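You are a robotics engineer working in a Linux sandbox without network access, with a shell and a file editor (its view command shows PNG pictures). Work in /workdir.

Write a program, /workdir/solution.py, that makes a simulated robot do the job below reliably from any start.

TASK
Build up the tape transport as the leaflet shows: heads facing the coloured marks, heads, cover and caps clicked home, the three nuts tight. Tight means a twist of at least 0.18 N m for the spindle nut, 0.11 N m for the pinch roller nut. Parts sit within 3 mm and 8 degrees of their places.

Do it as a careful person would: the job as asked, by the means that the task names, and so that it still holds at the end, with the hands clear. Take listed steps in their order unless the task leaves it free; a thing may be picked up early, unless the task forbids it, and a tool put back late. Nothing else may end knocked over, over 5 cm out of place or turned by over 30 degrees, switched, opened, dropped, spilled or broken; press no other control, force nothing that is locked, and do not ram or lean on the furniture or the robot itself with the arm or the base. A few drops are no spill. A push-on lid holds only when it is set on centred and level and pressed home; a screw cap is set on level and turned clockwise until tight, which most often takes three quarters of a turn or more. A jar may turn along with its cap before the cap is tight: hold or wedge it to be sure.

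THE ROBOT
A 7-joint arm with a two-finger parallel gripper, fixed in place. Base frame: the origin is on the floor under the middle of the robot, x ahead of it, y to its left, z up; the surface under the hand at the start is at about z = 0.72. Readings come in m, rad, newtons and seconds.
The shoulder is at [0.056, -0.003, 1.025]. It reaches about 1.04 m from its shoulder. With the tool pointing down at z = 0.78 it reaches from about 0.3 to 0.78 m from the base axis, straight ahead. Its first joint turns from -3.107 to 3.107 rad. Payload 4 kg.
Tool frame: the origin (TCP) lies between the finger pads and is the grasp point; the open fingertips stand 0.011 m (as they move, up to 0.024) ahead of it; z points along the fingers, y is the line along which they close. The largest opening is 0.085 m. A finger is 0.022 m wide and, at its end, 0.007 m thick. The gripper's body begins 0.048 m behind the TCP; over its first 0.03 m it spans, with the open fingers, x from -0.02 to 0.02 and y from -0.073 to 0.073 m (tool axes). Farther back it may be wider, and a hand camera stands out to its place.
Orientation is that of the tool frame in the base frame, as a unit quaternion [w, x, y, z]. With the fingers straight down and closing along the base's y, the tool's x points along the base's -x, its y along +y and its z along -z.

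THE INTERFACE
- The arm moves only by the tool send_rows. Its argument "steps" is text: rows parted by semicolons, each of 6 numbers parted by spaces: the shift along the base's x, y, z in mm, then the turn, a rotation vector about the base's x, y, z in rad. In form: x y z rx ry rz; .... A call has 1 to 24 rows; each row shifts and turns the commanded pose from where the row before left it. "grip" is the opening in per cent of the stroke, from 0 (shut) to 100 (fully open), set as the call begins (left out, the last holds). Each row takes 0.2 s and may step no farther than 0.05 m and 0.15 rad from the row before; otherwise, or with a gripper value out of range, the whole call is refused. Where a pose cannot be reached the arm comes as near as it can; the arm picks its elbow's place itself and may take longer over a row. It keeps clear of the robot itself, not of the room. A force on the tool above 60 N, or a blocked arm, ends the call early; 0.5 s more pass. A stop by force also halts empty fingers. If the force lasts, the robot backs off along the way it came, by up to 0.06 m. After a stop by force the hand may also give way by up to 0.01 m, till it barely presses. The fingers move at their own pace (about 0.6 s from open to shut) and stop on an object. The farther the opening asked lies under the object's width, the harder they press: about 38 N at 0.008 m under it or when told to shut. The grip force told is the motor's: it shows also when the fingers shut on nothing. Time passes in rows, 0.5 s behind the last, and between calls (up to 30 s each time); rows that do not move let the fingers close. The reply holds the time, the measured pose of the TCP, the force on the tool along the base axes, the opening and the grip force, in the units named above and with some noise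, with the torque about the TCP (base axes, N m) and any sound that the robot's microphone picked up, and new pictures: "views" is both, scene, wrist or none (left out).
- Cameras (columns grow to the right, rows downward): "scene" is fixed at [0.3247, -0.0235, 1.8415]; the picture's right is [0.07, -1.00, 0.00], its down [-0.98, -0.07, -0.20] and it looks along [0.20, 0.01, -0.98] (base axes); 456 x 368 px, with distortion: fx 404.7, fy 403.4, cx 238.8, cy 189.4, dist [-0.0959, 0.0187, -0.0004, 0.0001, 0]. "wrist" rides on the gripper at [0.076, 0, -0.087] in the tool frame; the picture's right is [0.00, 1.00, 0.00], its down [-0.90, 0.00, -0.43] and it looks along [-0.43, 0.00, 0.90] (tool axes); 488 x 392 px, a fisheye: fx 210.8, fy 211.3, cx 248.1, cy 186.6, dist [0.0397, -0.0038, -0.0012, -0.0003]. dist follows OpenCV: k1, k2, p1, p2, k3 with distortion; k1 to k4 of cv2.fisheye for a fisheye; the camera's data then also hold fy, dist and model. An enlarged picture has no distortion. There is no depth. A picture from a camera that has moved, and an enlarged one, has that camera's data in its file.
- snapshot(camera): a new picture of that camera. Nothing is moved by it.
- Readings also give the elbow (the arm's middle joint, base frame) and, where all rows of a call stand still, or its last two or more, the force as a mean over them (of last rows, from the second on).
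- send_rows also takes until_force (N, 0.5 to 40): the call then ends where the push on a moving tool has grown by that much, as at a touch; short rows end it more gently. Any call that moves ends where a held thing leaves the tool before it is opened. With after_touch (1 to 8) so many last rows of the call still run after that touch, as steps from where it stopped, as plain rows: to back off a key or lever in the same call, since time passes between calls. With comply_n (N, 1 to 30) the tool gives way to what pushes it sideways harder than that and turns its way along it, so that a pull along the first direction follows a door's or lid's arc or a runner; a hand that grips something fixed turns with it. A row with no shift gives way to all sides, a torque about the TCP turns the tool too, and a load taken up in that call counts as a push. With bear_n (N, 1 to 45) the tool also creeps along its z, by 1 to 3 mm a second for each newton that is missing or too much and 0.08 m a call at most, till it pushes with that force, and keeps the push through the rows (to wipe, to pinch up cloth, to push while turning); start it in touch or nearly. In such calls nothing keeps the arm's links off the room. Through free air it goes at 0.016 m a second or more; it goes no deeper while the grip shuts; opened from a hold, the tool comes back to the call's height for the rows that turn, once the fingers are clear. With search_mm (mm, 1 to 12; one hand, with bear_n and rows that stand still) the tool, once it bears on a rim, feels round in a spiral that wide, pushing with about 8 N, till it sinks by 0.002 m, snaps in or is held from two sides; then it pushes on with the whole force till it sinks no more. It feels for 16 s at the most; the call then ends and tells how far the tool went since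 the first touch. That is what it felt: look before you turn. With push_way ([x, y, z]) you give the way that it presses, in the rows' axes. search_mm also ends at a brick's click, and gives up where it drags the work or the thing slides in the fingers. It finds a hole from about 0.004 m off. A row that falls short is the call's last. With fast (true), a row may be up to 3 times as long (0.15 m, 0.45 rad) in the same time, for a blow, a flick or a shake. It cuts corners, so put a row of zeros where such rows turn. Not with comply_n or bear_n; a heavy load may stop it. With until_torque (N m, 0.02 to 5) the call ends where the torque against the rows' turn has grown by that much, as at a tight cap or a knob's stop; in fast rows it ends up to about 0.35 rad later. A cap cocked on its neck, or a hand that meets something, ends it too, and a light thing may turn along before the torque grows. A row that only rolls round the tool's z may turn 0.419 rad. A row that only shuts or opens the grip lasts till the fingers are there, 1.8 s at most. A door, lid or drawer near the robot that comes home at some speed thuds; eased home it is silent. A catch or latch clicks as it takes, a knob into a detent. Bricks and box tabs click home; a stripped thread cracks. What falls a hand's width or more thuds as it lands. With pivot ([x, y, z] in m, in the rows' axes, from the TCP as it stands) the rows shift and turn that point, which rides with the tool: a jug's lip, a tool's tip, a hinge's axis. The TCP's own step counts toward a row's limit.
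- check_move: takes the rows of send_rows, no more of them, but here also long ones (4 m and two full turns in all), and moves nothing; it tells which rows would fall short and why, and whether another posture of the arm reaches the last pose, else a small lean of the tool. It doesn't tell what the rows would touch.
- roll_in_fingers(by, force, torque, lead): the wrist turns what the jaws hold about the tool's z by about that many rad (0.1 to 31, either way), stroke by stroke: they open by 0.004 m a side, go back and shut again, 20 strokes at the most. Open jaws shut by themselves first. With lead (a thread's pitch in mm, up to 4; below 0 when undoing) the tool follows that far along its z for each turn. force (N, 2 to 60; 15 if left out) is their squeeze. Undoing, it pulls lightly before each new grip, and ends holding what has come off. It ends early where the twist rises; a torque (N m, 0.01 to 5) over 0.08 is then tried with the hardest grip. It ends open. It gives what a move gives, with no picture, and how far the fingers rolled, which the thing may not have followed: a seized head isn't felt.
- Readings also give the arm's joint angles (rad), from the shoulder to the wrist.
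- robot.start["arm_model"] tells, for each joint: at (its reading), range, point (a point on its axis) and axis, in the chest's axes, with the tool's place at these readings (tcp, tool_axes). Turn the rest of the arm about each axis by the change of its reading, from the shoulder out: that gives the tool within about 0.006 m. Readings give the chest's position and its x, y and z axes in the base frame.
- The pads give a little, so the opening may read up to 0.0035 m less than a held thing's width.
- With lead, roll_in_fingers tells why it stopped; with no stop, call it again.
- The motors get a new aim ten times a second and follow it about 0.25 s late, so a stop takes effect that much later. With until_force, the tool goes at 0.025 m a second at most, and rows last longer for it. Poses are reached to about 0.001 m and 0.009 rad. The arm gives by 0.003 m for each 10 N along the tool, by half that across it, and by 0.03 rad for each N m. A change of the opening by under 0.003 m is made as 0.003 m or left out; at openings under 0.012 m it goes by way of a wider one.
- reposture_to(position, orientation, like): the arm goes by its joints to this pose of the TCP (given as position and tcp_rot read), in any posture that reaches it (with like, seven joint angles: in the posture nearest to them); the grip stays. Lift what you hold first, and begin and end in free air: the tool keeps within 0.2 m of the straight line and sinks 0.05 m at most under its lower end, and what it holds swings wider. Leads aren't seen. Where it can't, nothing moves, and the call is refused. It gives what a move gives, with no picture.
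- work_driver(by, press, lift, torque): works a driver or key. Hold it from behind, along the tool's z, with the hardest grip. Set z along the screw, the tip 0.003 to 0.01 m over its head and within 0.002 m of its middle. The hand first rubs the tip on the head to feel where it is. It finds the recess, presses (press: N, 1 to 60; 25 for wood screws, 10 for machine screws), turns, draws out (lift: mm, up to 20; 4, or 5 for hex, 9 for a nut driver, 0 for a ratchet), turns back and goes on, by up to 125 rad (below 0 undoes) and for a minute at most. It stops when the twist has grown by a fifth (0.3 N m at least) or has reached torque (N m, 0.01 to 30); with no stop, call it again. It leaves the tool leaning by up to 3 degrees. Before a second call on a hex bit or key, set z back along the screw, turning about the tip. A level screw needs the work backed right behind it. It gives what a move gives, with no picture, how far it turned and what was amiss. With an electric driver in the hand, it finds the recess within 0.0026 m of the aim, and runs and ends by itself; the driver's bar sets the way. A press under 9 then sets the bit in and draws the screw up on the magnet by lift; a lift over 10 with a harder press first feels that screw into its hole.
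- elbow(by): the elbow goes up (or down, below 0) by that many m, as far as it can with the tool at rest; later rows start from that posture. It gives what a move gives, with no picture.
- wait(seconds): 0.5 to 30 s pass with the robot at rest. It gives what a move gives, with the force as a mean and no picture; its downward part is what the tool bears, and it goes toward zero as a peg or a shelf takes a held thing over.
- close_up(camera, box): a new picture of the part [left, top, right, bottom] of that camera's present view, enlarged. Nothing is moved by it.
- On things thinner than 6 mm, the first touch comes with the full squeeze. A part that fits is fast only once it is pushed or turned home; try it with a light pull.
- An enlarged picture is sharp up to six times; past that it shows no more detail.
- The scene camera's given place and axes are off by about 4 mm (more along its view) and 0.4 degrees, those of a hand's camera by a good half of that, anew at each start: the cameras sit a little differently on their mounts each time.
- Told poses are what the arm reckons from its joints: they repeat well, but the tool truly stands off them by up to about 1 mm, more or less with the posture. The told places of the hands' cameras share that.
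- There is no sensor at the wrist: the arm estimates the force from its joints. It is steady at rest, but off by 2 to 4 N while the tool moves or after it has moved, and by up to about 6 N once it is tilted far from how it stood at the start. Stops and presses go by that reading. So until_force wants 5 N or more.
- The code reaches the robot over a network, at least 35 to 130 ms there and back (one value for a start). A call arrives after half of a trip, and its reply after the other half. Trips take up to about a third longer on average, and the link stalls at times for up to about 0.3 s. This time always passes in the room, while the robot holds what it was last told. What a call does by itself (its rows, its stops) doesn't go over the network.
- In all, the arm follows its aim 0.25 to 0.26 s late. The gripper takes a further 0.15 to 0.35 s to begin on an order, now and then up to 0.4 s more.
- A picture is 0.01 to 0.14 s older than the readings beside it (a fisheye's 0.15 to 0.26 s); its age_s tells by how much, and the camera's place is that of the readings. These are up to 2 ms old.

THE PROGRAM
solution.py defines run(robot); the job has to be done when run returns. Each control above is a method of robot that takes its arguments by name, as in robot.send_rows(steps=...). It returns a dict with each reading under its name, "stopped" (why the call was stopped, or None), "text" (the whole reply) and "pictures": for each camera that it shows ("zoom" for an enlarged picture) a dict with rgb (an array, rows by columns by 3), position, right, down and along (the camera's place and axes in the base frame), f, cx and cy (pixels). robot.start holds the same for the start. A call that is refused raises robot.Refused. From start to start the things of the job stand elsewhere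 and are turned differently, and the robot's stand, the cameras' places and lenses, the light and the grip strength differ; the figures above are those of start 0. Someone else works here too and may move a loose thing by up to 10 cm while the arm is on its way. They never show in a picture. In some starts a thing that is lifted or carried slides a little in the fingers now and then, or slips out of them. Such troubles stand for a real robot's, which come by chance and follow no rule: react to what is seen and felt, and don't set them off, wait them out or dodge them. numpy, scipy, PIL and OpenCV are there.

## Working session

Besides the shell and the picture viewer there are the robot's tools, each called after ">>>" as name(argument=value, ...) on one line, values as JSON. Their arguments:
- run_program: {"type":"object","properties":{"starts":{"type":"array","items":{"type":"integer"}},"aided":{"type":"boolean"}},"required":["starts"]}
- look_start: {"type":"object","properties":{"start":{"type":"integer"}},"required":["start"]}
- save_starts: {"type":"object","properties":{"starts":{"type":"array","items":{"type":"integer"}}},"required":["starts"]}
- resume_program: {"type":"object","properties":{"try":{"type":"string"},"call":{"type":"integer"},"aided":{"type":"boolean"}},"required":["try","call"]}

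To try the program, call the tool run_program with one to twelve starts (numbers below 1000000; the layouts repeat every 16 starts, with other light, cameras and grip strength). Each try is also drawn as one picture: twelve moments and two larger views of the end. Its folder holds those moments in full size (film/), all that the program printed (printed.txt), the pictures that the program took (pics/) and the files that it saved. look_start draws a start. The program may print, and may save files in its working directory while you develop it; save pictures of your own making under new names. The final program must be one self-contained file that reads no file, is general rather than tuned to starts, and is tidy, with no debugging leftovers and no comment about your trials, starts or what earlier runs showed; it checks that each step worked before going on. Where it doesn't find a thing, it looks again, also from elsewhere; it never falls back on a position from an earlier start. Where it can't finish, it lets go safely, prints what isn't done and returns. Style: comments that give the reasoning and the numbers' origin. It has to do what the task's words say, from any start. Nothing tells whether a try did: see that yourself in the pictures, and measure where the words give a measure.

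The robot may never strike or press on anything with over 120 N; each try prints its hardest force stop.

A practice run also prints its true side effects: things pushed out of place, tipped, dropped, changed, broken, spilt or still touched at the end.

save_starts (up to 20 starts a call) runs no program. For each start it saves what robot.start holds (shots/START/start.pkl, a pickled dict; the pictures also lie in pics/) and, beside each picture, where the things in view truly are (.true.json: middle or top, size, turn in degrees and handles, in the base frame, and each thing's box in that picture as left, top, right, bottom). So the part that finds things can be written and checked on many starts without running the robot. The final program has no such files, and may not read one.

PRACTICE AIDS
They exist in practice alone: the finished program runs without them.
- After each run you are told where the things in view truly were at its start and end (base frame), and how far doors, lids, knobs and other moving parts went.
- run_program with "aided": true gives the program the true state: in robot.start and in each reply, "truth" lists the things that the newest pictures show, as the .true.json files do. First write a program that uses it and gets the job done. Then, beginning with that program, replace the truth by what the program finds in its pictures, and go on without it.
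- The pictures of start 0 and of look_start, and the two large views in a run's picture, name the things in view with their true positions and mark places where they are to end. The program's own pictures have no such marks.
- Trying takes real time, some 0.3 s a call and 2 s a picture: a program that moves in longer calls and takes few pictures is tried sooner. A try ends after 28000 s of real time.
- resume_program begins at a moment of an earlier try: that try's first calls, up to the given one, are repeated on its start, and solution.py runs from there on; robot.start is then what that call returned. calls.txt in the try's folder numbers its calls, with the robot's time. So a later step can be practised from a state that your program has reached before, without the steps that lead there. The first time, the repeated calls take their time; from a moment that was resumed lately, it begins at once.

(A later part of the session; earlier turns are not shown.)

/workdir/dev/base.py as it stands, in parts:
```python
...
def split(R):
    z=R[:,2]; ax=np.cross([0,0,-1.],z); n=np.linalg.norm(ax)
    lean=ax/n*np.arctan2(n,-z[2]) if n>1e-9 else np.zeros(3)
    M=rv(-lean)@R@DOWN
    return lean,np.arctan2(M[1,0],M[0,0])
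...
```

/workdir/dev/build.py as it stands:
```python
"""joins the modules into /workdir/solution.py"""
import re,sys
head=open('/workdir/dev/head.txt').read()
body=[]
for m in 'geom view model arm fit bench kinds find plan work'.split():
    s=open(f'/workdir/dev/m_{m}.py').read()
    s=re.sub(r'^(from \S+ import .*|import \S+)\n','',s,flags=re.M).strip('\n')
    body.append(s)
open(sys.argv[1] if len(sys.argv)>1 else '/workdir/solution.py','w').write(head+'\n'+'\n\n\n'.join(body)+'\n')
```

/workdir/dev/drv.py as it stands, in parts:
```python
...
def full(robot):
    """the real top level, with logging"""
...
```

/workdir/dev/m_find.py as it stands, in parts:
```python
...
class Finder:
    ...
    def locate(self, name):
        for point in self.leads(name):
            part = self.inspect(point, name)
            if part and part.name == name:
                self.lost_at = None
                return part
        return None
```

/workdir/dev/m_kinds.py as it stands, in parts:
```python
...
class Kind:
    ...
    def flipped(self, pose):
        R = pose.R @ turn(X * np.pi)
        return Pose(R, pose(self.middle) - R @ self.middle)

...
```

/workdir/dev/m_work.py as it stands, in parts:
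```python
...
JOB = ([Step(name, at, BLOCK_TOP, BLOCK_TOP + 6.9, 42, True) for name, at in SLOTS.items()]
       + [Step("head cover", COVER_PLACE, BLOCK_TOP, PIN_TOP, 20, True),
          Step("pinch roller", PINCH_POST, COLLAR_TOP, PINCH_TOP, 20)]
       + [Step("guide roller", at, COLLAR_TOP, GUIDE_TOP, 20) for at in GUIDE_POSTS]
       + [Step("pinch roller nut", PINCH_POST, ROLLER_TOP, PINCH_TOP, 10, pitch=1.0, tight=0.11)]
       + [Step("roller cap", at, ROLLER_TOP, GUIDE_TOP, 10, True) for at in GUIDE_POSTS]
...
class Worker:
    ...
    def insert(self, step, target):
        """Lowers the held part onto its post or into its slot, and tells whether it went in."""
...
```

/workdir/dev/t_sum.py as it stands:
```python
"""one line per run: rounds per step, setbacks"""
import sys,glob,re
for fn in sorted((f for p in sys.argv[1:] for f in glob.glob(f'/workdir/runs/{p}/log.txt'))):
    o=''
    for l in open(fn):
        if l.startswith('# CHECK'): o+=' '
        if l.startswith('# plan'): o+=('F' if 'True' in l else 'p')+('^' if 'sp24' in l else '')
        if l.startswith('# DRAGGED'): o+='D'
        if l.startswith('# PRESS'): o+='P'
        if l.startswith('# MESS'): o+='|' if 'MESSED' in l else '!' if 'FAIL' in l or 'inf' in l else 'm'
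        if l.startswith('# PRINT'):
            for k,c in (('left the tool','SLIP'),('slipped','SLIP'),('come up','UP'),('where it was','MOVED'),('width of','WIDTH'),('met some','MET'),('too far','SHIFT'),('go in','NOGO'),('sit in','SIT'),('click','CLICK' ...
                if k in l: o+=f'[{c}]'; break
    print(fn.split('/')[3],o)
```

```bash
cd /workdir; grep -n "flipped\|reversible" dev/m_*.py | cut -c1-160; cat > dev/mess2.py <<'E'
"""dev: nuts left upside down or on their side, and their facing forgotten"""
import drv,m_work,mess,os
from drv import *
def run(robot):
    do=Worker.do; v=int(os.getcwd().split('start')[-1])%2 if 'start' in os.getcwd() else 0
    A={7:([(1,0,0),(0,0,-1)],(18,0)),12:([(1,0,0)],(10,0))} if v else {7:([(1,0,0)],(18,0)),12:([(1,0,0),(0,0,-1)],(10,0))}
    def do2(w,step):
        k=[i for i,s in enumerate(JOB) if s is step][0]
        if k not in (4,7,10,12): return
        if k in A:
            mess.put(w,step.name,*A[k])
            p=w.finder.locate(step.name); p.pose=p.kind.flipped(p.pose)
        do(w,step)
    Worker.do=do2
    drv.full(robot)
E
cat > solution.py <<'E'
import sys; sys.path.insert(0,'/workdir/dev')
import mess2
def run(robot):
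    mess2.run(robot)
E
```

```text
dev/m_find.py:299:            part.pose = part.kind.flipped(part.pose)
dev/m_kinds.py:35:    and the orientations to try for it in a picture. A reversible one may be fitted either way up."""
dev/m_kinds.py:37:    def __init__(self, shape, paint, rests, resting, askew, reversible=False):
dev/m_kinds.py:39:        self.resting, self.askew, self.reversible = resting, askew, reversible
dev/m_kinds.py:44:    def flipped(self, pose):
dev/m_kinds.py:62:def round_kind(shape, paint, faces_alike=False, reversible=False):
dev/m_kinds.py:64:    return Kind(shape, paint, [UP, -UP], spun([UP], 1), tilts, reversible)
dev/m_kinds.py:107:    return round_kind(s, [circle(8.5, -0.2), circle(8.5, 16.2), circle(11.2, 8)], faces_alike=True, reversible=True)
dev/m_kinds.py:116:    return round_kind(s, [circle(12.5, 0.5), circle(12.5, 15), circle(17.2, 8)], faces_alike=True, reversible=True)
dev/m_plan.py:57:def alike(kind, pose, reversible):
dev/m_plan.py:62:    for z in [z for z in (pose.z, -pose.z) if z[2] > -0.5] if reversible else [pose.z]:
dev/m_plan.py:73:        for pose in alike(part.kind, part.pose, part.kind.reversible)[::3]:
dev/m_plan.py:168:        lying = np.array([np.hypot(*lying[:2]), 0, abs(lying[2]) if kind.reversible else lying[2]])
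dev/m_plan.py:199:    for (poses, extra), spread in ((alike(kind, part.pose, kind.reversible), 0.0), SPREAD), (askew(part), 2 * SPREAD):
dev/m_work.py:179:                self.held = self.part.kind.flipped(self.held)
dev/m_work.py:274:        turned = min(np.linalg.norm(turn_vector(pose.R @ goal.R.T)) for pose in alike(kind, part.pose, kind.reversible))
```

>>> run_program(starts=[7,2,11,6], aided=true)

```text
start 7: the program crashed; ended at 165 s after 73 calls; force stops 0; side effects: none; picture: runs/032_start7/film.png
truly, at the start (base frame, m): reel table middle [0.613, 0.268, 0.74], turned -90.0 degrees; guide roller middle [0.653, -0.256, 0.74], turned -57.0 degrees; reel table middle [0.601, 0.383, 0.74], turned -122.0 degrees; guide roller middle [0.71, -0.336, 0.74], turned 138.0 degrees; pinch roller middle [0.596, -0.206, 0.74], turned -101.0 degrees; erase head middle [0.758, -0.16, 0.741], turned -109.0 degrees; record head middle [0.767, -0.292, 0.741], turned -60.0 degrees; play head middle [0.745, 0.003, 0.741], turned -42.0 degrees; head cover middle [0.753, 0.324, 0.746], turned 95.0 degrees; spindle nut middle [0.455, 0.266, 0.738], turned 149.0 degrees; roller cap middle [0.512, -0.258, 0.738], turned 127.0 degrees; spindle nut middle [0.513, 0.396, 0.738], turned 150.0 degrees; roller cap middle [0.463, -0.233, 0.738], turned 47.0 degrees; pinch roller nut middle [0.349, -0.28, 0.727], turned 137.0 degrees; red synthesiser plug middle [0.491, -0.364, 0.727], turned -90.0 degrees; red synthesiser plug middle [0.491, -0.406, 0.727], turned -90.0 degrees
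truly, at the end (base frame, m): reel table middle [0.613, 0.268, 0.74], turned -90.0 degrees; guide roller middle [0.653, -0.256, 0.74], turned -57.0 degrees; reel table middle [0.601, 0.383, 0.74], turned -122.0 degrees; guide roller middle [0.71, -0.336, 0.74], turned 138.0 degrees; pinch roller middle [0.499, -0.03, 0.784], turned -84.0 degrees; erase head middle [0.758, -0.16, 0.741], turned -109.0 degrees; record head middle [0.767, -0.292, 0.741], turned -61.0 degrees; play head middle [0.745, 0.003, 0.741], turned -42.0 degrees; head cover middle [0.753, 0.324, 0.746], turned 96.0 degrees; spindle nut middle [0.455, 0.266, 0.738], turned 149.0 degrees; roller cap middle [0.512, -0.258, 0.738], turned 127.0 degrees; spindle nut middle [0.513, 0.396, 0.738], turned 150.0 degrees; roller cap middle [0.463, -0.233, 0.738], turned 47.0 degrees; pinch roller nut middle [0.349, -0.28, 0.727], turned 137.0 degrees; red synthesiser plug middle [0.491, -0.364, 0.727], turned -90.0 degrees; red synthesiser plug middle [0.491, -0.406, 0.727], turned -90.0 degrees
Traceback (most recent call last):
  File "solution.py", line 4, in run
    mess2.run(robot)
    ~~~~~~~~~^^^^^^^
  File "/workdir/dev/mess2.py", line 15, in run
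    drv.full(robot)
    ~~~~~~~~^^^^^^^
  File "/workdir/dev/drv.py", line 83, in full
    m_work.run(r); r.say('DONE',round(time.time()-r.t0),'cpu',round(time.process_time()))
    ~~~~~~~~~~^^^
  File "/workdir/dev/m_work.py", line 365, in run
    worker.do(left[0])
    ~~~~~~~~~^^^^^^^^^
  File "/workdir/dev/drv.py", line 33, in g
    o=f(s,*a,**k); after(s,o,x,*a); return o
  File "/workdir/dev/mess2.py", line 11, in do2
    mess.put(w,step.name,*A[k])
    ~~~~~~~~^^^^^^^^^^^^^^^^^^^
  File "/workdir/dev/mess.py", line 9, in put
    P=alike(K,part.pose,K.symmetric); taking=Costs(b,part,H,P,SPREAD).whole; leaving=Costs(b,part,H,poses,LET_GO).whole
                        ^^^^^^^^^^^
AttributeError: 'Kind' object has no attribute 'symmetric'

start 2: the program crashed; ended at 161 s after 76 calls; force stops 0; side effects: none; picture: runs/032_start2/film.png
truly, at the start (base frame, m): reel table middle [0.76, 0.427, 0.74], turned 88.0 degrees; guide roller middle [0.619, -0.216, 0.74], turned -44.0 degrees; reel table middle [0.55, 0.481, 0.736], turned -52.0 degrees; guide roller middle [0.572, -0.3, 0.734], turned 171.0 degrees; pinch roller middle [0.754, -0.258, 0.74], turned 3.0 degrees; erase head middle [0.732, -0.007, 0.741], turned 101.0 degrees; record head middle [0.756, -0.206, 0.741], turned 172.0 degrees; play head middle [0.642, -0.136, 0.741], turned 2.0 degrees; head cover middle [0.698, 0.365, 0.746], turned -90.0 degrees; spindle nut middle [0.548, 0.363, 0.738], turned -5.0 degrees; roller cap middle [0.513, -0.21, 0.738], turned 62.0 degrees; spindle nut middle [0.491, 0.399, 0.738], turned -171.0 degrees; roller cap middle [0.315, -0.159, 0.726], turned -164.0 degrees; pinch roller nut middle [0.391, -0.112, 0.727], turned 144.0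 degrees; tape transport middle [0.573, 0.09, 0.767], turned -90.0 degrees; brown work board middle [0.613, 0.09, 0.731], turned -90.0 degrees
truly, at the end (base frame, m): reel table middle [0.76, 0.427, 0.74], turned 88.0 degrees; guide roller middle [0.619, -0.216, 0.74], turned -44.0 degrees; reel table middle [0.55, 0.481, 0.736], turned -52.0 degrees; guide roller middle [0.572, -0.3, 0.734], turned 170.0 degrees; pinch roller middle [0.499, 0.02, 0.784], turned 44.0 degrees; erase head middle [0.732, -0.007, 0.741], turned 101.0 degrees; record head middle [0.756, -0.206, 0.741], turned 172.0 degrees; play head middle [0.642, -0.136, 0.741], turned 2.0 degrees; spindle nut middle [0.548, 0.363, 0.738], turned -5.0 degrees; roller cap middle [0.513, -0.21, 0.738], turned 62.0 degrees; spindle nut middle [0.491, 0.399, 0.738], turned -171.0 degrees; roller cap middle [0.315, -0.159, 0.726], turned -164.0 degrees; pinch roller nut middle [0.391, -0.112, 0.727], turned 144.0 degrees; red synthesiser plug middle [0.491, -0.314, 0.727], turned -90.0 degrees; red synthesiser plug middle [0.491, -0.356, 0.727], turned -90.0 degrees; tape transport middle [0.573, 0.09, 0.767], turned -90.0 degrees
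Traceback (most recent call last):
  File "solution.py", line 4, in run
    mess2.run(robot)
    ~~~~~~~~~^^^^^^^
  File "/workdir/dev/mess2.py", line 15, in run
    drv.full(robot)
    ~~~~~~~~^^^^^^^
  File "/workdir/dev/drv.py", line 83, in full
    m_work.run(r); r.say('DONE',round(time.time()-r.t0),'cpu',round(time.process_time()))
    ~~~~~~~~~~^^^
  File "/workdir/dev/m_work.py", line 365, in run
    worker.do(left[0])
    ~~~~~~~~~^^^^^^^^^
  File "/workdir/dev/drv.py", line 33, in g
    o=f(s,*a,**k); after(s,o,x,*a); return o
  File "/workdir/dev/mess2.py", line 11, in do2
    mess.put(w,step.name,*A[k])
    ~~~~~~~~^^^^^^^^^^^^^^^^^^^
  File "/workdir/dev/mess.py", line 9, in put
    P=alike(K,part.pose,K.symmetric); taking=Costs(b,part,H,P,SPREAD).whole; leaving=Costs(b,part,H,poses,LET_GO).whole
                        ^^^^^^^^^^^
AttributeError: 'Kind' object has no attribute 'symmetric'

start 11: the program crashed; ended at 158 s after 74 calls; force stops 0; side effects: none; picture: runs/032_start11/film.png
truly, at the start (base frame, m): reel table middle [0.613, 0.268, 0.74], turned -90.0 degrees; guide roller middle [0.497, -0.353, 0.736], turned 167.0 degrees; reel table middle [0.594, 0.436, 0.736], turned 175.0 degrees; guide roller middle [0.443, -0.332, 0.734], turned 133.0 degrees; pinch roller middle [0.591, -0.304, 0.74], turned 125.0 degrees; erase head middle [0.62, -0.185, 0.741], turned 72.0 degrees; record head middle [0.731, -0.307, 0.741], turned -70.0 degrees; play head middle [0.74, -0.175, 0.741], turned -20.0 degrees; head cover middle [0.717, 0.327, 0.746], turned 106.0 degrees; spindle nut middle [0.442, 0.279, 0.733], turned 11.0 degrees; roller cap middle [0.476, -0.177, 0.738], turned -118.0 degrees; spindle nut middle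 [0.554, 0.352, 0.738], turned 153.0 degrees; roller cap middle [0.424, -0.256, 0.726], turned 180.0 degrees; pinch roller nut middle [0.554, -0.18, 0.738], turned -1.0 degrees; tape transport middle [0.573, 0.04, 0.767], turned -90.0 degrees; brown work board middle [0.613, 0.04, 0.731], turned -90.0 degrees
truly, at the end (base frame, m): reel table middle [0.613, 0.268, 0.74], turned -90.0 degrees; guide roller middle [0.497, -0.353, 0.736], turned 167.0 degrees; reel table middle [0.594, 0.436, 0.736], turned 175.0 degrees; guide roller middle [0.443, -0.332, 0.734], turned 133.0 degrees; pinch roller middle [0.499, -0.03, 0.784], turned 149.0 degrees; erase head middle [0.62, -0.185, 0.741], turned 72.0 degrees; record head middle [0.731, -0.307, 0.741], turned -70.0 degrees; play head middle [0.74, -0.175, 0.741], turned -20.0 degrees; head cover middle [0.717, 0.327, 0.746], turned 106.0 degrees; spindle nut middle [0.441, 0.279, 0.733], turned 11.0 degrees; roller cap middle [0.476, -0.177, 0.738], turned -118.0 degrees; spindle nut middle [0.554, 0.352, 0.738], turned 153.0 degrees; roller cap middle [0.424, -0.256, 0.726], turned 180.0 degrees; pinch roller nut middle [0.554, -0.18, 0.738], turned -1.0 degrees; red synthesiser plug middle [0.494, -0.366, 0.727], turned -89.0 degrees; red synthesiser plug middle [0.494, -0.407, 0.727], turned -89.0 degrees
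Traceback (most recent call last):
  File "solution.py", line 4, in run
    mess2.run(robot)
    ~~~~~~~~~^^^^^^^
  File "/workdir/dev/mess2.py", line 15, in run
    drv.full(robot)
    ~~~~~~~~^^^^^^^
  File "/workdir/dev/drv.py", line 83, in full
    m_work.run(r); r.say('DONE',round(time.time()-r.t0),'cpu',round(time.process_time()))
    ~~~~~~~~~~^^^
  File "/workdir/dev/m_work.py", line 365, in run
    worker.do(left[0])
    ~~~~~~~~~^^^^^^^^^
  File "/workdir/dev/drv.py", line 33, in g
    o=f(s,*a,**k); after(s,o,x,*a); return o
  File "/workdir/dev/mess2.py", line 11, in do2
    mess.put(w,step.name,*A[k])
    ~~~~~~~~^^^^^^^^^^^^^^^^^^^
  File "/workdir/dev/mess.py", line 9, in put
    P=alike(K,part.pose,K.symmetric); taking=Costs(b,part,H,P,SPREAD).whole; leaving=Costs(b,part,H,poses,LET_GO).whole
                        ^^^^^^^^^^^
AttributeError: 'Kind' object has no attribute 'symmetric'

start 6: the program crashed; ended at 164 s after 74 calls; force stops 0; side effects: none; picture: runs/032_start6/film.png
truly, at the start (base frame, m): reel table middle [0.613, 0.268, 0.74], turned -90.0 degrees; guide roller middle [0.632, -0.249, 0.74], turned 170.0 degrees; reel table middle [0.616, 0.436, 0.735], turned 112.0 degrees; guide roller middle [0.72, -0.327, 0.74], turned 0.0 degrees; pinch roller middle [0.653, -0.332, 0.74], turned -116.0 degrees; erase head middle [0.763, -0.192, 0.741], turned -135.0 degrees; record head middle [0.75, -0.259, 0.741], turned -90.0 degrees; play head middle [0.618, -0.182, 0.741], turned 46.0 degrees; head cover middle [0.689, 0.279, 0.746], turned -81.0 degrees; spindle nut middle [0.414, 0.237, 0.727], turned 108.0 degrees; roller cap middle [0.485, -0.173, 0.738], turned 32.0 degrees; spindle nut middle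 [0.578, 0.36, 0.738], turned 102.0 degrees; roller cap middle [0.376, -0.251, 0.726], turned 87.0 degrees; pinch roller nut middle [0.521, -0.276, 0.738], turned 170.0 degrees; tape transport middle [0.573, 0.04, 0.767], turned -90.0 degrees; brown work board middle [0.613, 0.04, 0.731], turned -90.0 degrees
truly, at the end (base frame, m): reel table middle [0.613, 0.268, 0.74], turned -90.0 degrees; guide roller middle [0.632, -0.249, 0.74], turned 170.0 degrees; reel table middle [0.616, 0.436, 0.735], turned 112.0 degrees; guide roller middle [0.72, -0.327, 0.74], turned 0.0 degrees; pinch roller middle [0.499, -0.03, 0.784], turned -43.0 degrees; erase head middle [0.763, -0.192, 0.741], turned -135.0 degrees; record head middle [0.75, -0.259, 0.741], turned -90.0 degrees; play head middle [0.618, -0.182, 0.741], turned 46.0 degrees; head cover middle [0.689, 0.279, 0.746], turned -81.0 degrees; spindle nut middle [0.414, 0.237, 0.727], turned 108.0 degrees; roller cap middle [0.485, -0.173, 0.738], turned 32.0 degrees; spindle nut middle [0.578, 0.36, 0.738], turned 102.0 degrees; roller cap middle [0.376, -0.251, 0.726], turned 87.0 degrees; pinch roller nut middle [0.521, -0.276, 0.738], turned 170.0 degrees; red synthesiser plug middle [0.491, -0.364, 0.727], turned -90.0 degrees; red synthesiser plug middle [0.491, -0.406, 0.727], turned -90.0 degrees
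Traceback (most recent call last):
  File "solution.py", line 4, in run
    mess2.run(robot)
    ~~~~~~~~~^^^^^^^
  File "/workdir/dev/mess2.py", line 15, in run
    drv.full(robot)
    ~~~~~~~~^^^^^^^
  File "/workdir/dev/drv.py", line 83, in full
    m_work.run(r); r.say('DONE',round(time.time()-r.t0),'cpu',round(time.process_time()))
    ~~~~~~~~~~^^^
  File "/workdir/dev/m_work.py", line 365, in run
    worker.do(left[0])
    ~~~~~~~~~^^^^^^^^^
  File "/workdir/dev/drv.py", line 33, in g
    o=f(s,*a,**k); after(s,o,x,*a); return o
  File "/workdir/dev/mess2.py", line 11, in do2
    mess.put(w,step.name,*A[k])
    ~~~~~~~~^^^^^^^^^^^^^^^^^^^
  File "/workdir/dev/mess.py", line 9, in put
    P=alike(K,part.pose,K.symmetric); taking=Costs(b,part,H,P,SPREAD).whole; leaving=Costs(b,part,H,poses,LET_GO).whole
                        ^^^^^^^^^^^
AttributeError: 'Kind' object has no attribute 'symmetric'
```

```bash
cd /workdir; ls -d runs/03*; python dev/t_sum.py '032_*'; for r in runs/032_*; do echo $r; grep "^# ===== .*nut" $r/log.txt | sed -E 's/# ===== ([a-z]+).* up (\[[^]]*\]).*tilt ([0-9]+).*/\1 \2 \3/' | tr -s ' ' | tr '\n' ';'; echo; done
```

```text
runs/030_start131
runs/031_start131
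runs/032_start11
runs/032_start2
runs/032_start6
runs/032_start7
032_start11      F   
032_start2      F   
032_start6      F   
032_start7      F   
runs/032_start11
pinch [-0. -0. 1.] 0;
runs/032_start2
pinch [-0. -0. 1.] 0;
runs/032_start6
pinch [ 0. -0. 1.] 0;
runs/032_start7
pinch [ 0. -0. 1.] 0;
```

```bash
cd /workdir; cat solution.py; cat dev/mess.py; cat dev/mess2.py; ls dev
```

```text
import sys; sys.path.insert(0,'/workdir/dev')
import mess2
def run(robot):
    mess2.run(robot)
"""dev: leaves each part in an awkward pose before the real step runs"""
import drv,m_work
from drv import *
def put(w,name,ups,at):
    for up in ups:
        part=w.finder.locate(name); K=part.kind; H=holds_for(K); b=w.bench; poses=[]
        for R in spun([unit(np.array(up,float))],24):
            under=-((K.shape.points-K.middle)@R[2]).min(); poses.append(b.deck*Pose(R,np.array([at[0]*MM,at[1]*MM,under+ground(at[0]*MM,at[1]*MM)])-R@K.middle))
        P=alike(K,part.pose,K.symmetric); taking=Costs(b,part,H,P,SPREAD).whole; leaving=Costs(b,part,H,poses,LET_GO).whole
        c,i,(j,k)=cheapest(H.cost,taking,leaving); w.robot.say('MESS',name,up,round(c,1))
        if np.isinf(c):
            way=plan(b,part,b.deck*Pose(p=[.018,0,.2]),0.3) if 0 else None; return
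        try: w.take(part,Plan(H.pose(i),H.width[i],SPREAD,P[j],poses[k],False,c)); w.park(poses[k])
        except Setback as e: w.robot.say('MESSFAIL',e); w.recover(); return
    w.robot.say('MESSED')
A={1:([(0,0,1),(1,0,0)],(70,0)),3:([(0,1,0),(0,0,-1)],(15,0)),8:([(1,0,0),(0,0,-1)],(18,0)),10:([(0,0,1),(1,0,-.45)],(10,0))}
def run(robot):
    do=Worker.do
    def do2(w,step):
        k=[i for i,s in enumerate(JOB) if s is step][0]
        if k in A: put(w,step.name,*A[k])
        do(w,step)
    Worker.do=do2
    Worker.tighten=lambda *a:True
    drv.full(robot)
"""dev: nuts left upside down or on their side, and their facing forgotten"""
import drv,m_work,mess,os
from drv import *
def run(robot):
    do=Worker.do; v=int(os.getcwd().split('start')[-1])%2 if 'start' in os.getcwd() else 0
    A={7:([(1,0,0),(0,0,-1)],(18,0)),12:([(1,0,0)],(10,0))} if v else {7:([(1,0,0)],(18,0)),12:([(1,0,0),(0,0,-1)],(10,0))}
    def do2(w,step):
        k=[i for i,s in enumerate(JOB) if s is step][0]
        if k not in (4,7,10,12): return
        if k in A:
            mess.put(w,step.name,*A[k])
            p=w.finder.locate(step.name); p.pose=p.kind.flipped(p.pose)
        do(w,step)
    Worker.do=do2
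    drv.full(robot)
__pycache__
base.py
build.py
collect.py
data.py
deck.pkl
deck2.pkl
devsol.sh
dragtest.py
drv.py
eyes.pkl
head.txt
lg.sh
m_arm.py
m_bench.py
m_find.py
m_fit.py
m_geom.py
m_kinds.py
m_model.py
m_plan.py
m_view.py
m_work.py
meas_deck.py
meas_deck2.py
meas_parts.py
meas_parts2.py
measure.py
mess.py
mess2.py
ortho.py
sheet.py
t_big.py
t_cand.py
t_chain.py
t_class.py
t_class2.py
t_col.py
t_cov.py
t_cov2.py
t_crops.py
t_deck.py
t_drag.py
t_drop.py
t_drop2.py
t_edges.py
t_find.py
t_flip.py
t_hand.py
t_headmodel.py
t_held.py
t_held2.py
t_held3.py
t_ins.py
t_insp.py
t_mosaic.py
t_one.py
t_pics.py
t_plan.py
t_rob.py
t_runinsp.py
t_sum.py
t_wall.py
tap.py
```

```bash
cd /workdir; sed -i 's/K.symmetric/K.reversible/' dev/mess.py; grep -n "symmetric\|reversible" dev/*.py; (cd dev; python build.py && cp ../solution.py ../cand_033.py; wc -l ../solution.py); cat > solution.py <<'E'
import sys; sys.path.insert(0,'/workdir/dev')
import mess2
def run(robot):
    mess2.run(robot)
E
cat dev/m_work.py
```

```text
dev/m_kinds.py:35:    and the orientations to try for it in a picture. A reversible one may be fitted either way up."""
dev/m_kinds.py:37:    def __init__(self, shape, paint, rests, resting, askew, reversible=False):
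dev/m_kinds.py:39:        self.resting, self.askew, self.reversible = resting, askew, reversible
dev/m_kinds.py:62:def round_kind(shape, paint, faces_alike=False, reversible=False):
dev/m_kinds.py:64:    return Kind(shape, paint, [UP, -UP], spun([UP], 1), tilts, reversible)
dev/m_kinds.py:107:    return round_kind(s, [circle(8.5, -0.2), circle(8.5, 16.2), circle(11.2, 8)], faces_alike=True, reversible=True)
dev/m_kinds.py:116:    return round_kind(s, [circle(12.5, 0.5), circle(12.5, 15), circle(17.2, 8)], faces_alike=True, reversible=True)
dev/m_plan.py:57:def alike(kind, pose, reversible):
dev/m_plan.py:62:    for z in [z for z in (pose.z, -pose.z) if z[2] > -0.5] if reversible else [pose.z]:
dev/m_plan.py:73:        for pose in alike(part.kind, part.pose, part.kind.reversible)[::3]:
dev/m_plan.py:168:        lying = np.array([np.hypot(*lying[:2]), 0, abs(lying[2]) if kind.reversible else lying[2]])
dev/m_plan.py:199:    for (poses, extra), spread in ((alike(kind, part.pose, kind.reversible), 0.0), SPREAD), (askew(part), 2 * SPREAD):
dev/m_work.py:274:        turned = min(np.linalg.norm(turn_vector(pose.R @ goal.R.T)) for pose in alike(kind, part.pose, kind.reversible))
dev/mess.py:9:        P=alike(K,part.pose,K.reversible); taking=Costs(b,part,H,P,SPREAD).whole; leaving=Costs(b,part,H,poses,LET_GO).whole
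1922 ../solution.py
from m_plan import *


# ---------------------------------------------------------------- taking, carrying and fitting

# The leaflet's steps. Levels are those of the part's underside over the plate (mm): where it ends up, and where it would
# stand on the rim if it missed. The hand may lean by so many degrees, so long as the push doesn't turn the part in the
# fingers. A nut has its thread's pitch (mm) and the twist that the task calls tight (N m).
Step = collections.namedtuple("Step", "name place seat rim most_lean clicks pitch tight", defaults=(False, 0, 0))
ROLLER_TOP = COLLAR_TOP + 16

JOB = ([Step(name, at, BLOCK_TOP, BLOCK_TOP + 6.9, 42, True) for name, at in SLOTS.items()]
       + [Step("head cover", COVER_PLACE, BLOCK_TOP, PIN_TOP, 20, True),
          Step("pinch roller", PINCH_POST, COLLAR_TOP, PINCH_TOP, 20)]
       + [Step("guide roller", at, COLLAR_TOP, GUIDE_TOP, 20) for at in GUIDE_POSTS]
       + [Step("pinch roller nut", PINCH_POST, ROLLER_TOP, PINCH_TOP, 10, pitch=1.0, tight=0.11)]
       + [Step("roller cap", at, ROLLER_TOP, GUIDE_TOP, 10, True) for at in GUIDE_POSTS]
       + [Step("reel table", at, COLLAR_TOP, SPINDLE_TOP, 20) for at in SPINDLES]
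       + [Step("spindle nut", at, ROLLER_TOP, SPINDLE_TOP, 10, pitch=1.25, tight=0.18) for at in SPINDLES])

FREE_TURNS = 6          # a nut set on its post rests on the thread's start, this many turns above its seat
TOUCH = 8               # N; the arm's force reading wanders by up to 4 N as it moves
STAND_OFF = 0.03        # m; keeps the fingertips over the highest part


class Worker:
    def __init__(self, robot):
        self.robot, self.bench = robot, Bench(robot)
        self.arm, self.finder = self.bench.arm, Finder(self.bench)
        self.part = None      # the part last gripped, while its whereabouts depend on the hand
        self.held = None      # its pose in the tool frame
        self.shunned = []

    def goal(self, step):
        return self.bench.deck * Pose(p=np.array([*step.place, step.seat]) * MM)

    def sighted(self, part, pose):
        """Looks from where the hand is for the part at this pose: the share of its outline that shows, and how far off it is."""
        kind, middle = part.kind, pose(part.kind.middle)
        view = self.bench.look(middle, kind.radius + 0.012)
        view.screens += self.bench.obstacles(but=part)[2:]
        seen = refine(kind.shape, pose, [view], FINE, (0.001, 0.02))
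        # One view tells little along its line of sight.
        off, sight = seen(kind.middle) - middle, unit(middle - view.camera.p)
        return evidence(kind, seen, [view])[1], off - sight * (off @ sight)

    # -- taking

    def take(self, part, way):
        bench, arm = self.bench, self.arm
        grasp = way.met * way.hold
        bench.travel(grasp.shifted(-STAND_OFF * grasp.z), way.width + way.spread, rest=2)
        share, off = self.sighted(part, part.pose)
        if share < 0.3:
            raise Setback(f"the {part.name} isn't where it was")
        grasp = grasp.shifted(off)
        self.shunned.append(grasp)
        arm.settle(grasp.shifted(-STAND_OFF * grasp.z))
        if arm.follow([grasp], 0.005, until_force=TOUCH + 1) and (grasp.p - arm.pose.p) @ grasp.z > 2 * MM:
            raise Setback(f"the fingers met something on their way to the {part.name}")
        arm.settle(grasp, tries=1)
        arm.rest(1, grip=0)
        # The pads give, so the opening reads up to 3.5 mm under the width.
        if not -4 * MM < arm.opening - way.width < 2 * MM:
            arm.rest(1, grip=max(arm.opening + LET_GO, way.width + way.spread))
            raise Setback(f"what the fingers shut on hasn't the width of the {part.name}")
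        self.shunned.pop()
        self.part, self.held = part, arm.pose.inverse() * way.met.shifted(off)
        self.held.p[1] = way.hold.inverse().p[1]
        if arm.follow([arm.pose.shifted(UP * STAND_OFF)], 0.008):
            raise Setback(f"the {part.name} didn't come up")

    def drag(self, part):
        """Draws a hemmed-in part into the open, under the shut fingertips."""
        arm = self.arm
        on_top, pull = dragging(self.bench, part)
        self.bench.travel(on_top.shifted(UP * 0.015), 0, rest=2)
        arm.follow([on_top.shifted(-UP * 0.005)], 0.004, until_force=TOUCH - 2)
        self.bear(6, 4)
        arm.rows([np.r_[pull, 0, 0, 0] / 10] * 10, bear_n=6, push_way=[0, 0, -1])
        arm.follow([arm.pose.shifted(UP * STAND_OFF)], 0.01)
        # It may have come along all the way or not at all.
        part.pose = part.pose.shifted(pull / 2)

    def load(self):
        points = self.held(self.part.kind.shape.points[::4])
        return np.c_[points, np.full(len(points), 2 * MM)]

    def measure_hold(self):
        """Fits the held part in the tool frame. It can slide and pivot in the pads' plane, so fits start from all over that."""
        kind, before = self.part.kind, self.held
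        view = self.bench.look(self.arm.pose(before(kind.middle)), kind.radius + 0.015)
        view.camera, view.screens = view.tool.inverse() * view.camera, [(view.screens[0][0], Pose())]
        fits = []
        for x, z, tilt in lattice((-4, -2, 0, 2, 4), (0, 4), (-0.2, 0, 0.2)):
            R = turn(Y * tilt) @ before.R
            pose = Pose(R, before(kind.middle) + np.array([x, 0, z]) * MM - R @ kind.middle)
            pose = refine(kind.shape, pose, [view], FINE, (0.002, 0.0005, 0.0007, 0.03, 0.07, 0.03))
            length, share = evidence(kind, pose, [view])
            moved = np.linalg.norm(pose(kind.middle) - before(kind.middle)) + 0.015 * angle(pose.z, before.z)
            fits.append((length * np.exp(-moved / 0.04), share, pose))
        _, share, pose = max(fits, key=lambda fit: fit[0])
        # Bevels make a part look farther off than it is, by 0.8 mm and a head by 2.5 mm. Its distance is poorly seen in
        # any case, so it counts in full only where the part has plainly slid.
        moved, sight = pose(kind.middle) - before(kind.middle), unit(before(kind.middle) - view.camera.p)
        farther = moved @ sight
        if np.linalg.norm(moved - farther * sight) < 2 * MM:
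            bias, weight = (2.5, 0.3) if kind is HEAD else (0.8, 0.3 if kind is COVER else 0.7)
            pose = pose.shifted(sight * (weight * (farther - bias * MM) - farther))
        self.held = pose
        if kind is HEAD and back_to_front(self.part.name, pose, view, self.bench.white):
            raise Setback(f"the {self.part.name} is held back to front")
        return share

    def hover(self, target):
        """Brings the held part over its target, clear of all on the deck, and gives the target as the arm reckons here.

        That reckoning is off by up to a millimetre, which varies with the posture, so the deck is measured anew.
        """
        bench, part = self.bench, self.part
        lowest = target(part.kind.shape.points)[:, 2].min() - bench.deck.p[2]
        bench.travel(target.shifted(UP * (0.04 - lowest)) * self.held.inverse(), load=self.load(), but=part, rest=3)
        share = self.measure_hold()
        view = bench.look(target.p, 0.075)
        view.screens += [(other.kind.shape, view.tool * self.held if other is part else other.pose) for other in bench.parts]
        here = refine(DECK, bench.deck, [view], FINE, (0.001, 0.001, 0.0004, 0.001, 0.001, 0.002))
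        return here * bench.deck.inverse() * target, share

    def let_go(self):
        arm = self.arm
        arm.rest(1, grip=arm.opening + LET_GO + MM)
        self.held = None
        arm.follow([arm.pose.shifted(-STAND_OFF * arm.pose.z)], 0.01, rest=2)

    def park(self, target):
        """Puts the held part down on the plate, to be measured and taken anew."""
        arm, part = self.arm, self.part
        self.hover(target)
        down = (target * self.held.inverse()).shifted(-UP * 0.004)
        arm.follow([down.shifted(UP * 0.02)], 0.01)
        arm.follow([down], 0.004, until_force=TOUCH - 2)
        self.check_hold()
        self.let_go()
        part.pose, self.part = target, None

    def check_hold(self):
        if self.arm.opening < 0.01:
            raise Setback(f"the {self.part.name} slipped out of the fingers")

    # -- fitting

    def bear(self, force, rows=8, **options):
        self.arm.rest(rows, bear_n=force, push_way=[0, 0, -1], **options)

    def clicked(self):
        return "snap" in self.arm.heard or "click" in self.arm.heard

    def insert(self, step, target):
        """Lowers the held part onto its post or into its slot, and tells whether it went in."""
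        arm = self.arm
        target, share = self.hover(target)
        seated = target * self.held.inverse()
        if share < 0.35 or not self.usable(seated, step):
            raise Setback(f"the {step.name} has shifted too far in the fingers")

        def height():
            return (arm.pose.p - seated.p)[2] / MM - FREE_TURNS * step.pitch

        arm.settle(Pose(seated.R, np.r_[seated.p[:2], arm.pose.p[2]]))
        arm.heard = ""
        arm.follow([seated.shifted(-UP * 0.003)], 0.004, until_force=TOUCH)
        self.check_hold()
        touched, depth = height(), step.rim - step.seat
        if not step.clicks:
            if touched > 1.5:
                self.bear(10, 2, search_mm=4)
            self.check_hold()
            if step.pitch and height() < -FREE_TURNS * step.pitch / 2:
                self.held = self.part.kind.flipped(self.held)
                raise Setback(f"the {step.name} slides past its thread, so it is upside down")
            return height() < 2.5
        # A head that has found its slot sinks 2 mm at 15 N, and feeling round would cock it. A cap that has missed its
        # post would tip over in the fingers at that force, so it is felt in at once.
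        if self.part.kind is not CAP or touched < depth / 2:
            self.bear(15)
        if not self.clicked() and height() > max(depth / 2, touched - 1.2):
            self.bear(15 if self.part.kind is CAP else 20, 2, search_mm=4)
        if not self.clicked() and height() < max(depth / 2, touched - 1.2):
            self.bear(23)      # beyond this the part slides in the fingers
        left = height()
        self.bear(6, 5)
        self.check_hold()
        if self.clicked():
            return left < depth - 1
        return left < depth / 2 and self.measure_hold() > 0.3 and angle((arm.pose * self.held).z, UP) < 0.15

    def usable(self, seated, step):
        """Whether the hand can be at this pose, now that the hold has been measured."""
        gap = self.bench.clearance(hand_balls(self.arm.opening + LET_GO), seated.shifted(UP * FREE_TURNS * step.pitch * MM),
                                   self.bench.obstacles(but=self.part))
        return gap > 0 and np.linalg.norm(turn_vector(seated.R @ self.arm.pose.R.T)) < 0.3

    def upright(self, tips, opening, roll):
        """The tool pointing straight down with its fingertips at a place and its last joint at this angle."""
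        return Pose(facing(np.arctan2(tips[1], tips[0]) + np.pi + roll), tips + UP * tip_ahead(opening))

    def press(self, part):
        """Presses a part home with the shut fingertips, which can push harder than a grip holds; a long part at its ends too."""
        arm, top = self.arm, part.kind.shape.points[:, 2].max()
        for y in (0, 0.04, -0.04) if part.kind is COVER else (0,):
            on_top = self.upright(part.pose([0, y, top]), 0, 0)
            self.bench.travel(on_top.shifted(UP * 0.015), 0)
            arm.follow([on_top.shifted(-UP * 0.003)], 0.004, until_force=TOUCH)
            self.bear(36, 10)
            home = (arm.pose.p - on_top.p)[2] < 1.2 * MM
            self.bear(6, 5)
            arm.follow([on_top.shifted(UP * 0.02)], 0.01)
            if self.clicked():
                return True
        return home

    def tighten(self, step, part):
        """Runs a nut down and tightens it to 1.6 times what is asked, as the twist is only estimated from the joints."""
        arm, bench = self.arm, self.bench
        width, seat = 2 * part.kind.shape.barrels[0][2], self.goal(step).p[2]
        left = max(0.0, part.pose.p[2] - seat)
        # The fingertips grip the upper 9 mm of the nut. A stroke takes the last joint back by 2.6 rad.
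        seated = self.upright(np.r_[part.pose.p[:2], seat + 0.004], width, 1.3)
        bench.travel(seated.shifted(UP * (left + 0.02)), width + SPREAD, rest=2)
        seated = seated.shifted(self.sighted(part, part.pose)[1] * [1, 1, 0])
        if arm.follow([seated.shifted(UP * left)], 0.004, until_force=TOUCH + 1):
            return False
        stops = 0
        for _ in range(8):
            arm.settle(Pose(swing(arm.pose.z, -UP) @ arm.pose.R, seated.p + UP * left), tries=2)
            reply = arm.call("roll_in_fingers", by=16, lead=step.pitch, torque=1.6 * step.tight)
            left = max(0.0, left - reply["fingers rolled"] / (2 * np.pi) * step.pitch * MM)
            # Tight is when the twist is reached again with hardly any more turning.
            stops = stops + 1 if "torque asked for" in (reply["stopped"] or "") else 0
            if stops > 1 and reply["fingers rolled"] < 0.3:
                break
        part.pose = Pose(part.pose.R, np.r_[part.pose.p[:2], seat])
        arm.follow([arm.pose.shifted(UP * STAND_OFF)], 0.01, rest=2)
        return stops > 1

    def sits(self, part):
        share, off = self.sighted(part, part.pose)
        return share > 0.3 and np.linalg.norm(off) < 2.2 * MM

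    def fit(self, step, target):
        arm, part = self.arm, self.part
        for _ in range(3):
            if self.insert(step, target):
                break
            arm.follow([arm.pose.shifted(UP * 0.02)], 0.005)
        else:
            raise Setback(f"the {step.name} doesn't go in")
        self.let_go()
        part.pose, self.part = target.shifted(UP * FREE_TURNS * step.pitch * MM), None
        if not self.sits(part):
            raise Setback(f"the {step.name} doesn't sit in its place")

    def secure(self, step, part):
        if step.clicks and not self.clicked() and not self.press(part):
            raise Setback(f"the {step.name} doesn't click home")
        if step.pitch and not (self.tighten(step, part) and self.sits(part)):
            raise Setback(f"the {step.name} doesn't come tight on its seat")
        part.fitted = True

    def in_place(self, step, part):
        """Whether a part that has been measured from close by is on its post or in its slot, the right way round."""
        goal, kind = self.goal(step), part.kind
        off = part.middle - goal(kind.middle)
        turned = min(np.linalg.norm(turn_vector(pose.R @ goal.R.T)) for pose in alike(kind, part.pose, kind.reversible))
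        return np.linalg.norm(off[:2]) < 2 * MM and off[2] < (3 + FREE_TURNS * step.pitch) * MM and turned < 0.13

    # -- the job

    def recover(self):
        """Frees the hand after a setback. A part that is still held is put down on the plate as it is."""
        arm, bench, part = self.arm, self.bench, self.part
        if part and arm.opening > 0.01:
            now = arm.pose * self.held
            for x, y in PARKING:
                place = bench.deck(np.array([x, y, 0]) * MM)
                if all(np.linalg.norm((other.middle - place)[:2]) > 0.035 for other in bench.parts if other is not part):
                    break
            target = now.shifted(place - np.r_[now(part.kind.middle)[:2], now(part.kind.shape.points)[:, 2].min()])
            arm.follow([arm.pose.shifted(UP * STAND_OFF)], 0.005)
            try:
                return self.park(target)
            except Setback:
                if arm.opening > 0.01:
                    raise
        if part:
            bench.parts.remove(part)
            self.finder.lost_at = arm.pose(UP * tip_ahead(0))
        self.part = self.held = None
        arm.follow([arm.pose.shifted(-STAND_OFF * arm.pose.z)], 0.01)

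    def do(self, step):
        """Carries out one step; each round takes the part one move further, or recovers from what went wrong."""
        self.shunned, self.arm.heard, troubled, second_looks = [], "", False, 0
        for _ in range(14):
            try:
                if troubled:
                    self.recover()
                troubled = True
                part = self.finder.locate(step.name)
                if part is None:
                    raise GivenUp(f"the {step.name} is nowhere in sight")
                if second_looks < 2 and self.in_place(step, part):
                    second_looks += 1
                    return self.secure(step, part)
                way = plan(self.bench, part, self.goal(step), np.radians(step.most_lean), self.shunned)
                if way is None:
                    self.drag(part)
                else:
                    self.take(part, way)
                    if way.final:
                        self.fit(step, way.target)
                        return self.secure(step, part)
                    self.park(way.target)
                troubled = False
            except Setback as setback:
                print(f"{setback}; trying again")
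        raise GivenUp(f"the {step.name} couldn't be fitted")

    def prepare(self):
        for _ in range(3):
            try:
                self.bench.find_deck()
                return self.finder.survey(self.bench.overview(STATIONS))
            except Setback as setback:
                print(f"{setback}; trying again")
        raise GivenUp("the deck couldn't be measured")

    def missing(self):
        """The fitted parts that a last look doesn't find in their places. The heads are hidden by the cover."""
        amiss = []
        for part in self.bench.parts:
            if part.fitted and part.kind is not HEAD:
                self.bench.look_from(part.middle, np.array([-0.05, 0, 0.2]), 0.05)
                if not self.sits(part):
                    amiss.append(part.name)
        return amiss

    def withdraw(self):
        """Puts down whatever is held and lifts the hand clear."""
        try:
            if self.part:
                self.recover()
        except Setback:
            # It can't be carried to the plate, so it is lowered onto what is under it.
            self.arm.follow([self.arm.pose.shifted(-UP * 0.15)], 0.005, until_force=TOUCH)
            self.let_go()
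        self.arm.follow([self.arm.pose.shifted(UP * 0.1)], rest=2)


def run(robot):
    worker, left = Worker(robot), list(JOB)
    try:
        worker.prepare()
        while left:
            worker.do(left[0])
            left.pop(0)
        amiss = worker.missing()
        print(f"Not seen in place at the end: {', '.join(amiss)}" if amiss else "The tape transport is built up.")
    except (GivenUp, Setback) as reason:
        print(f"Stopped, as {reason}. Not done: {', '.join(step.name for step in left) or 'the last look'}.")
    worker.withdraw()
```

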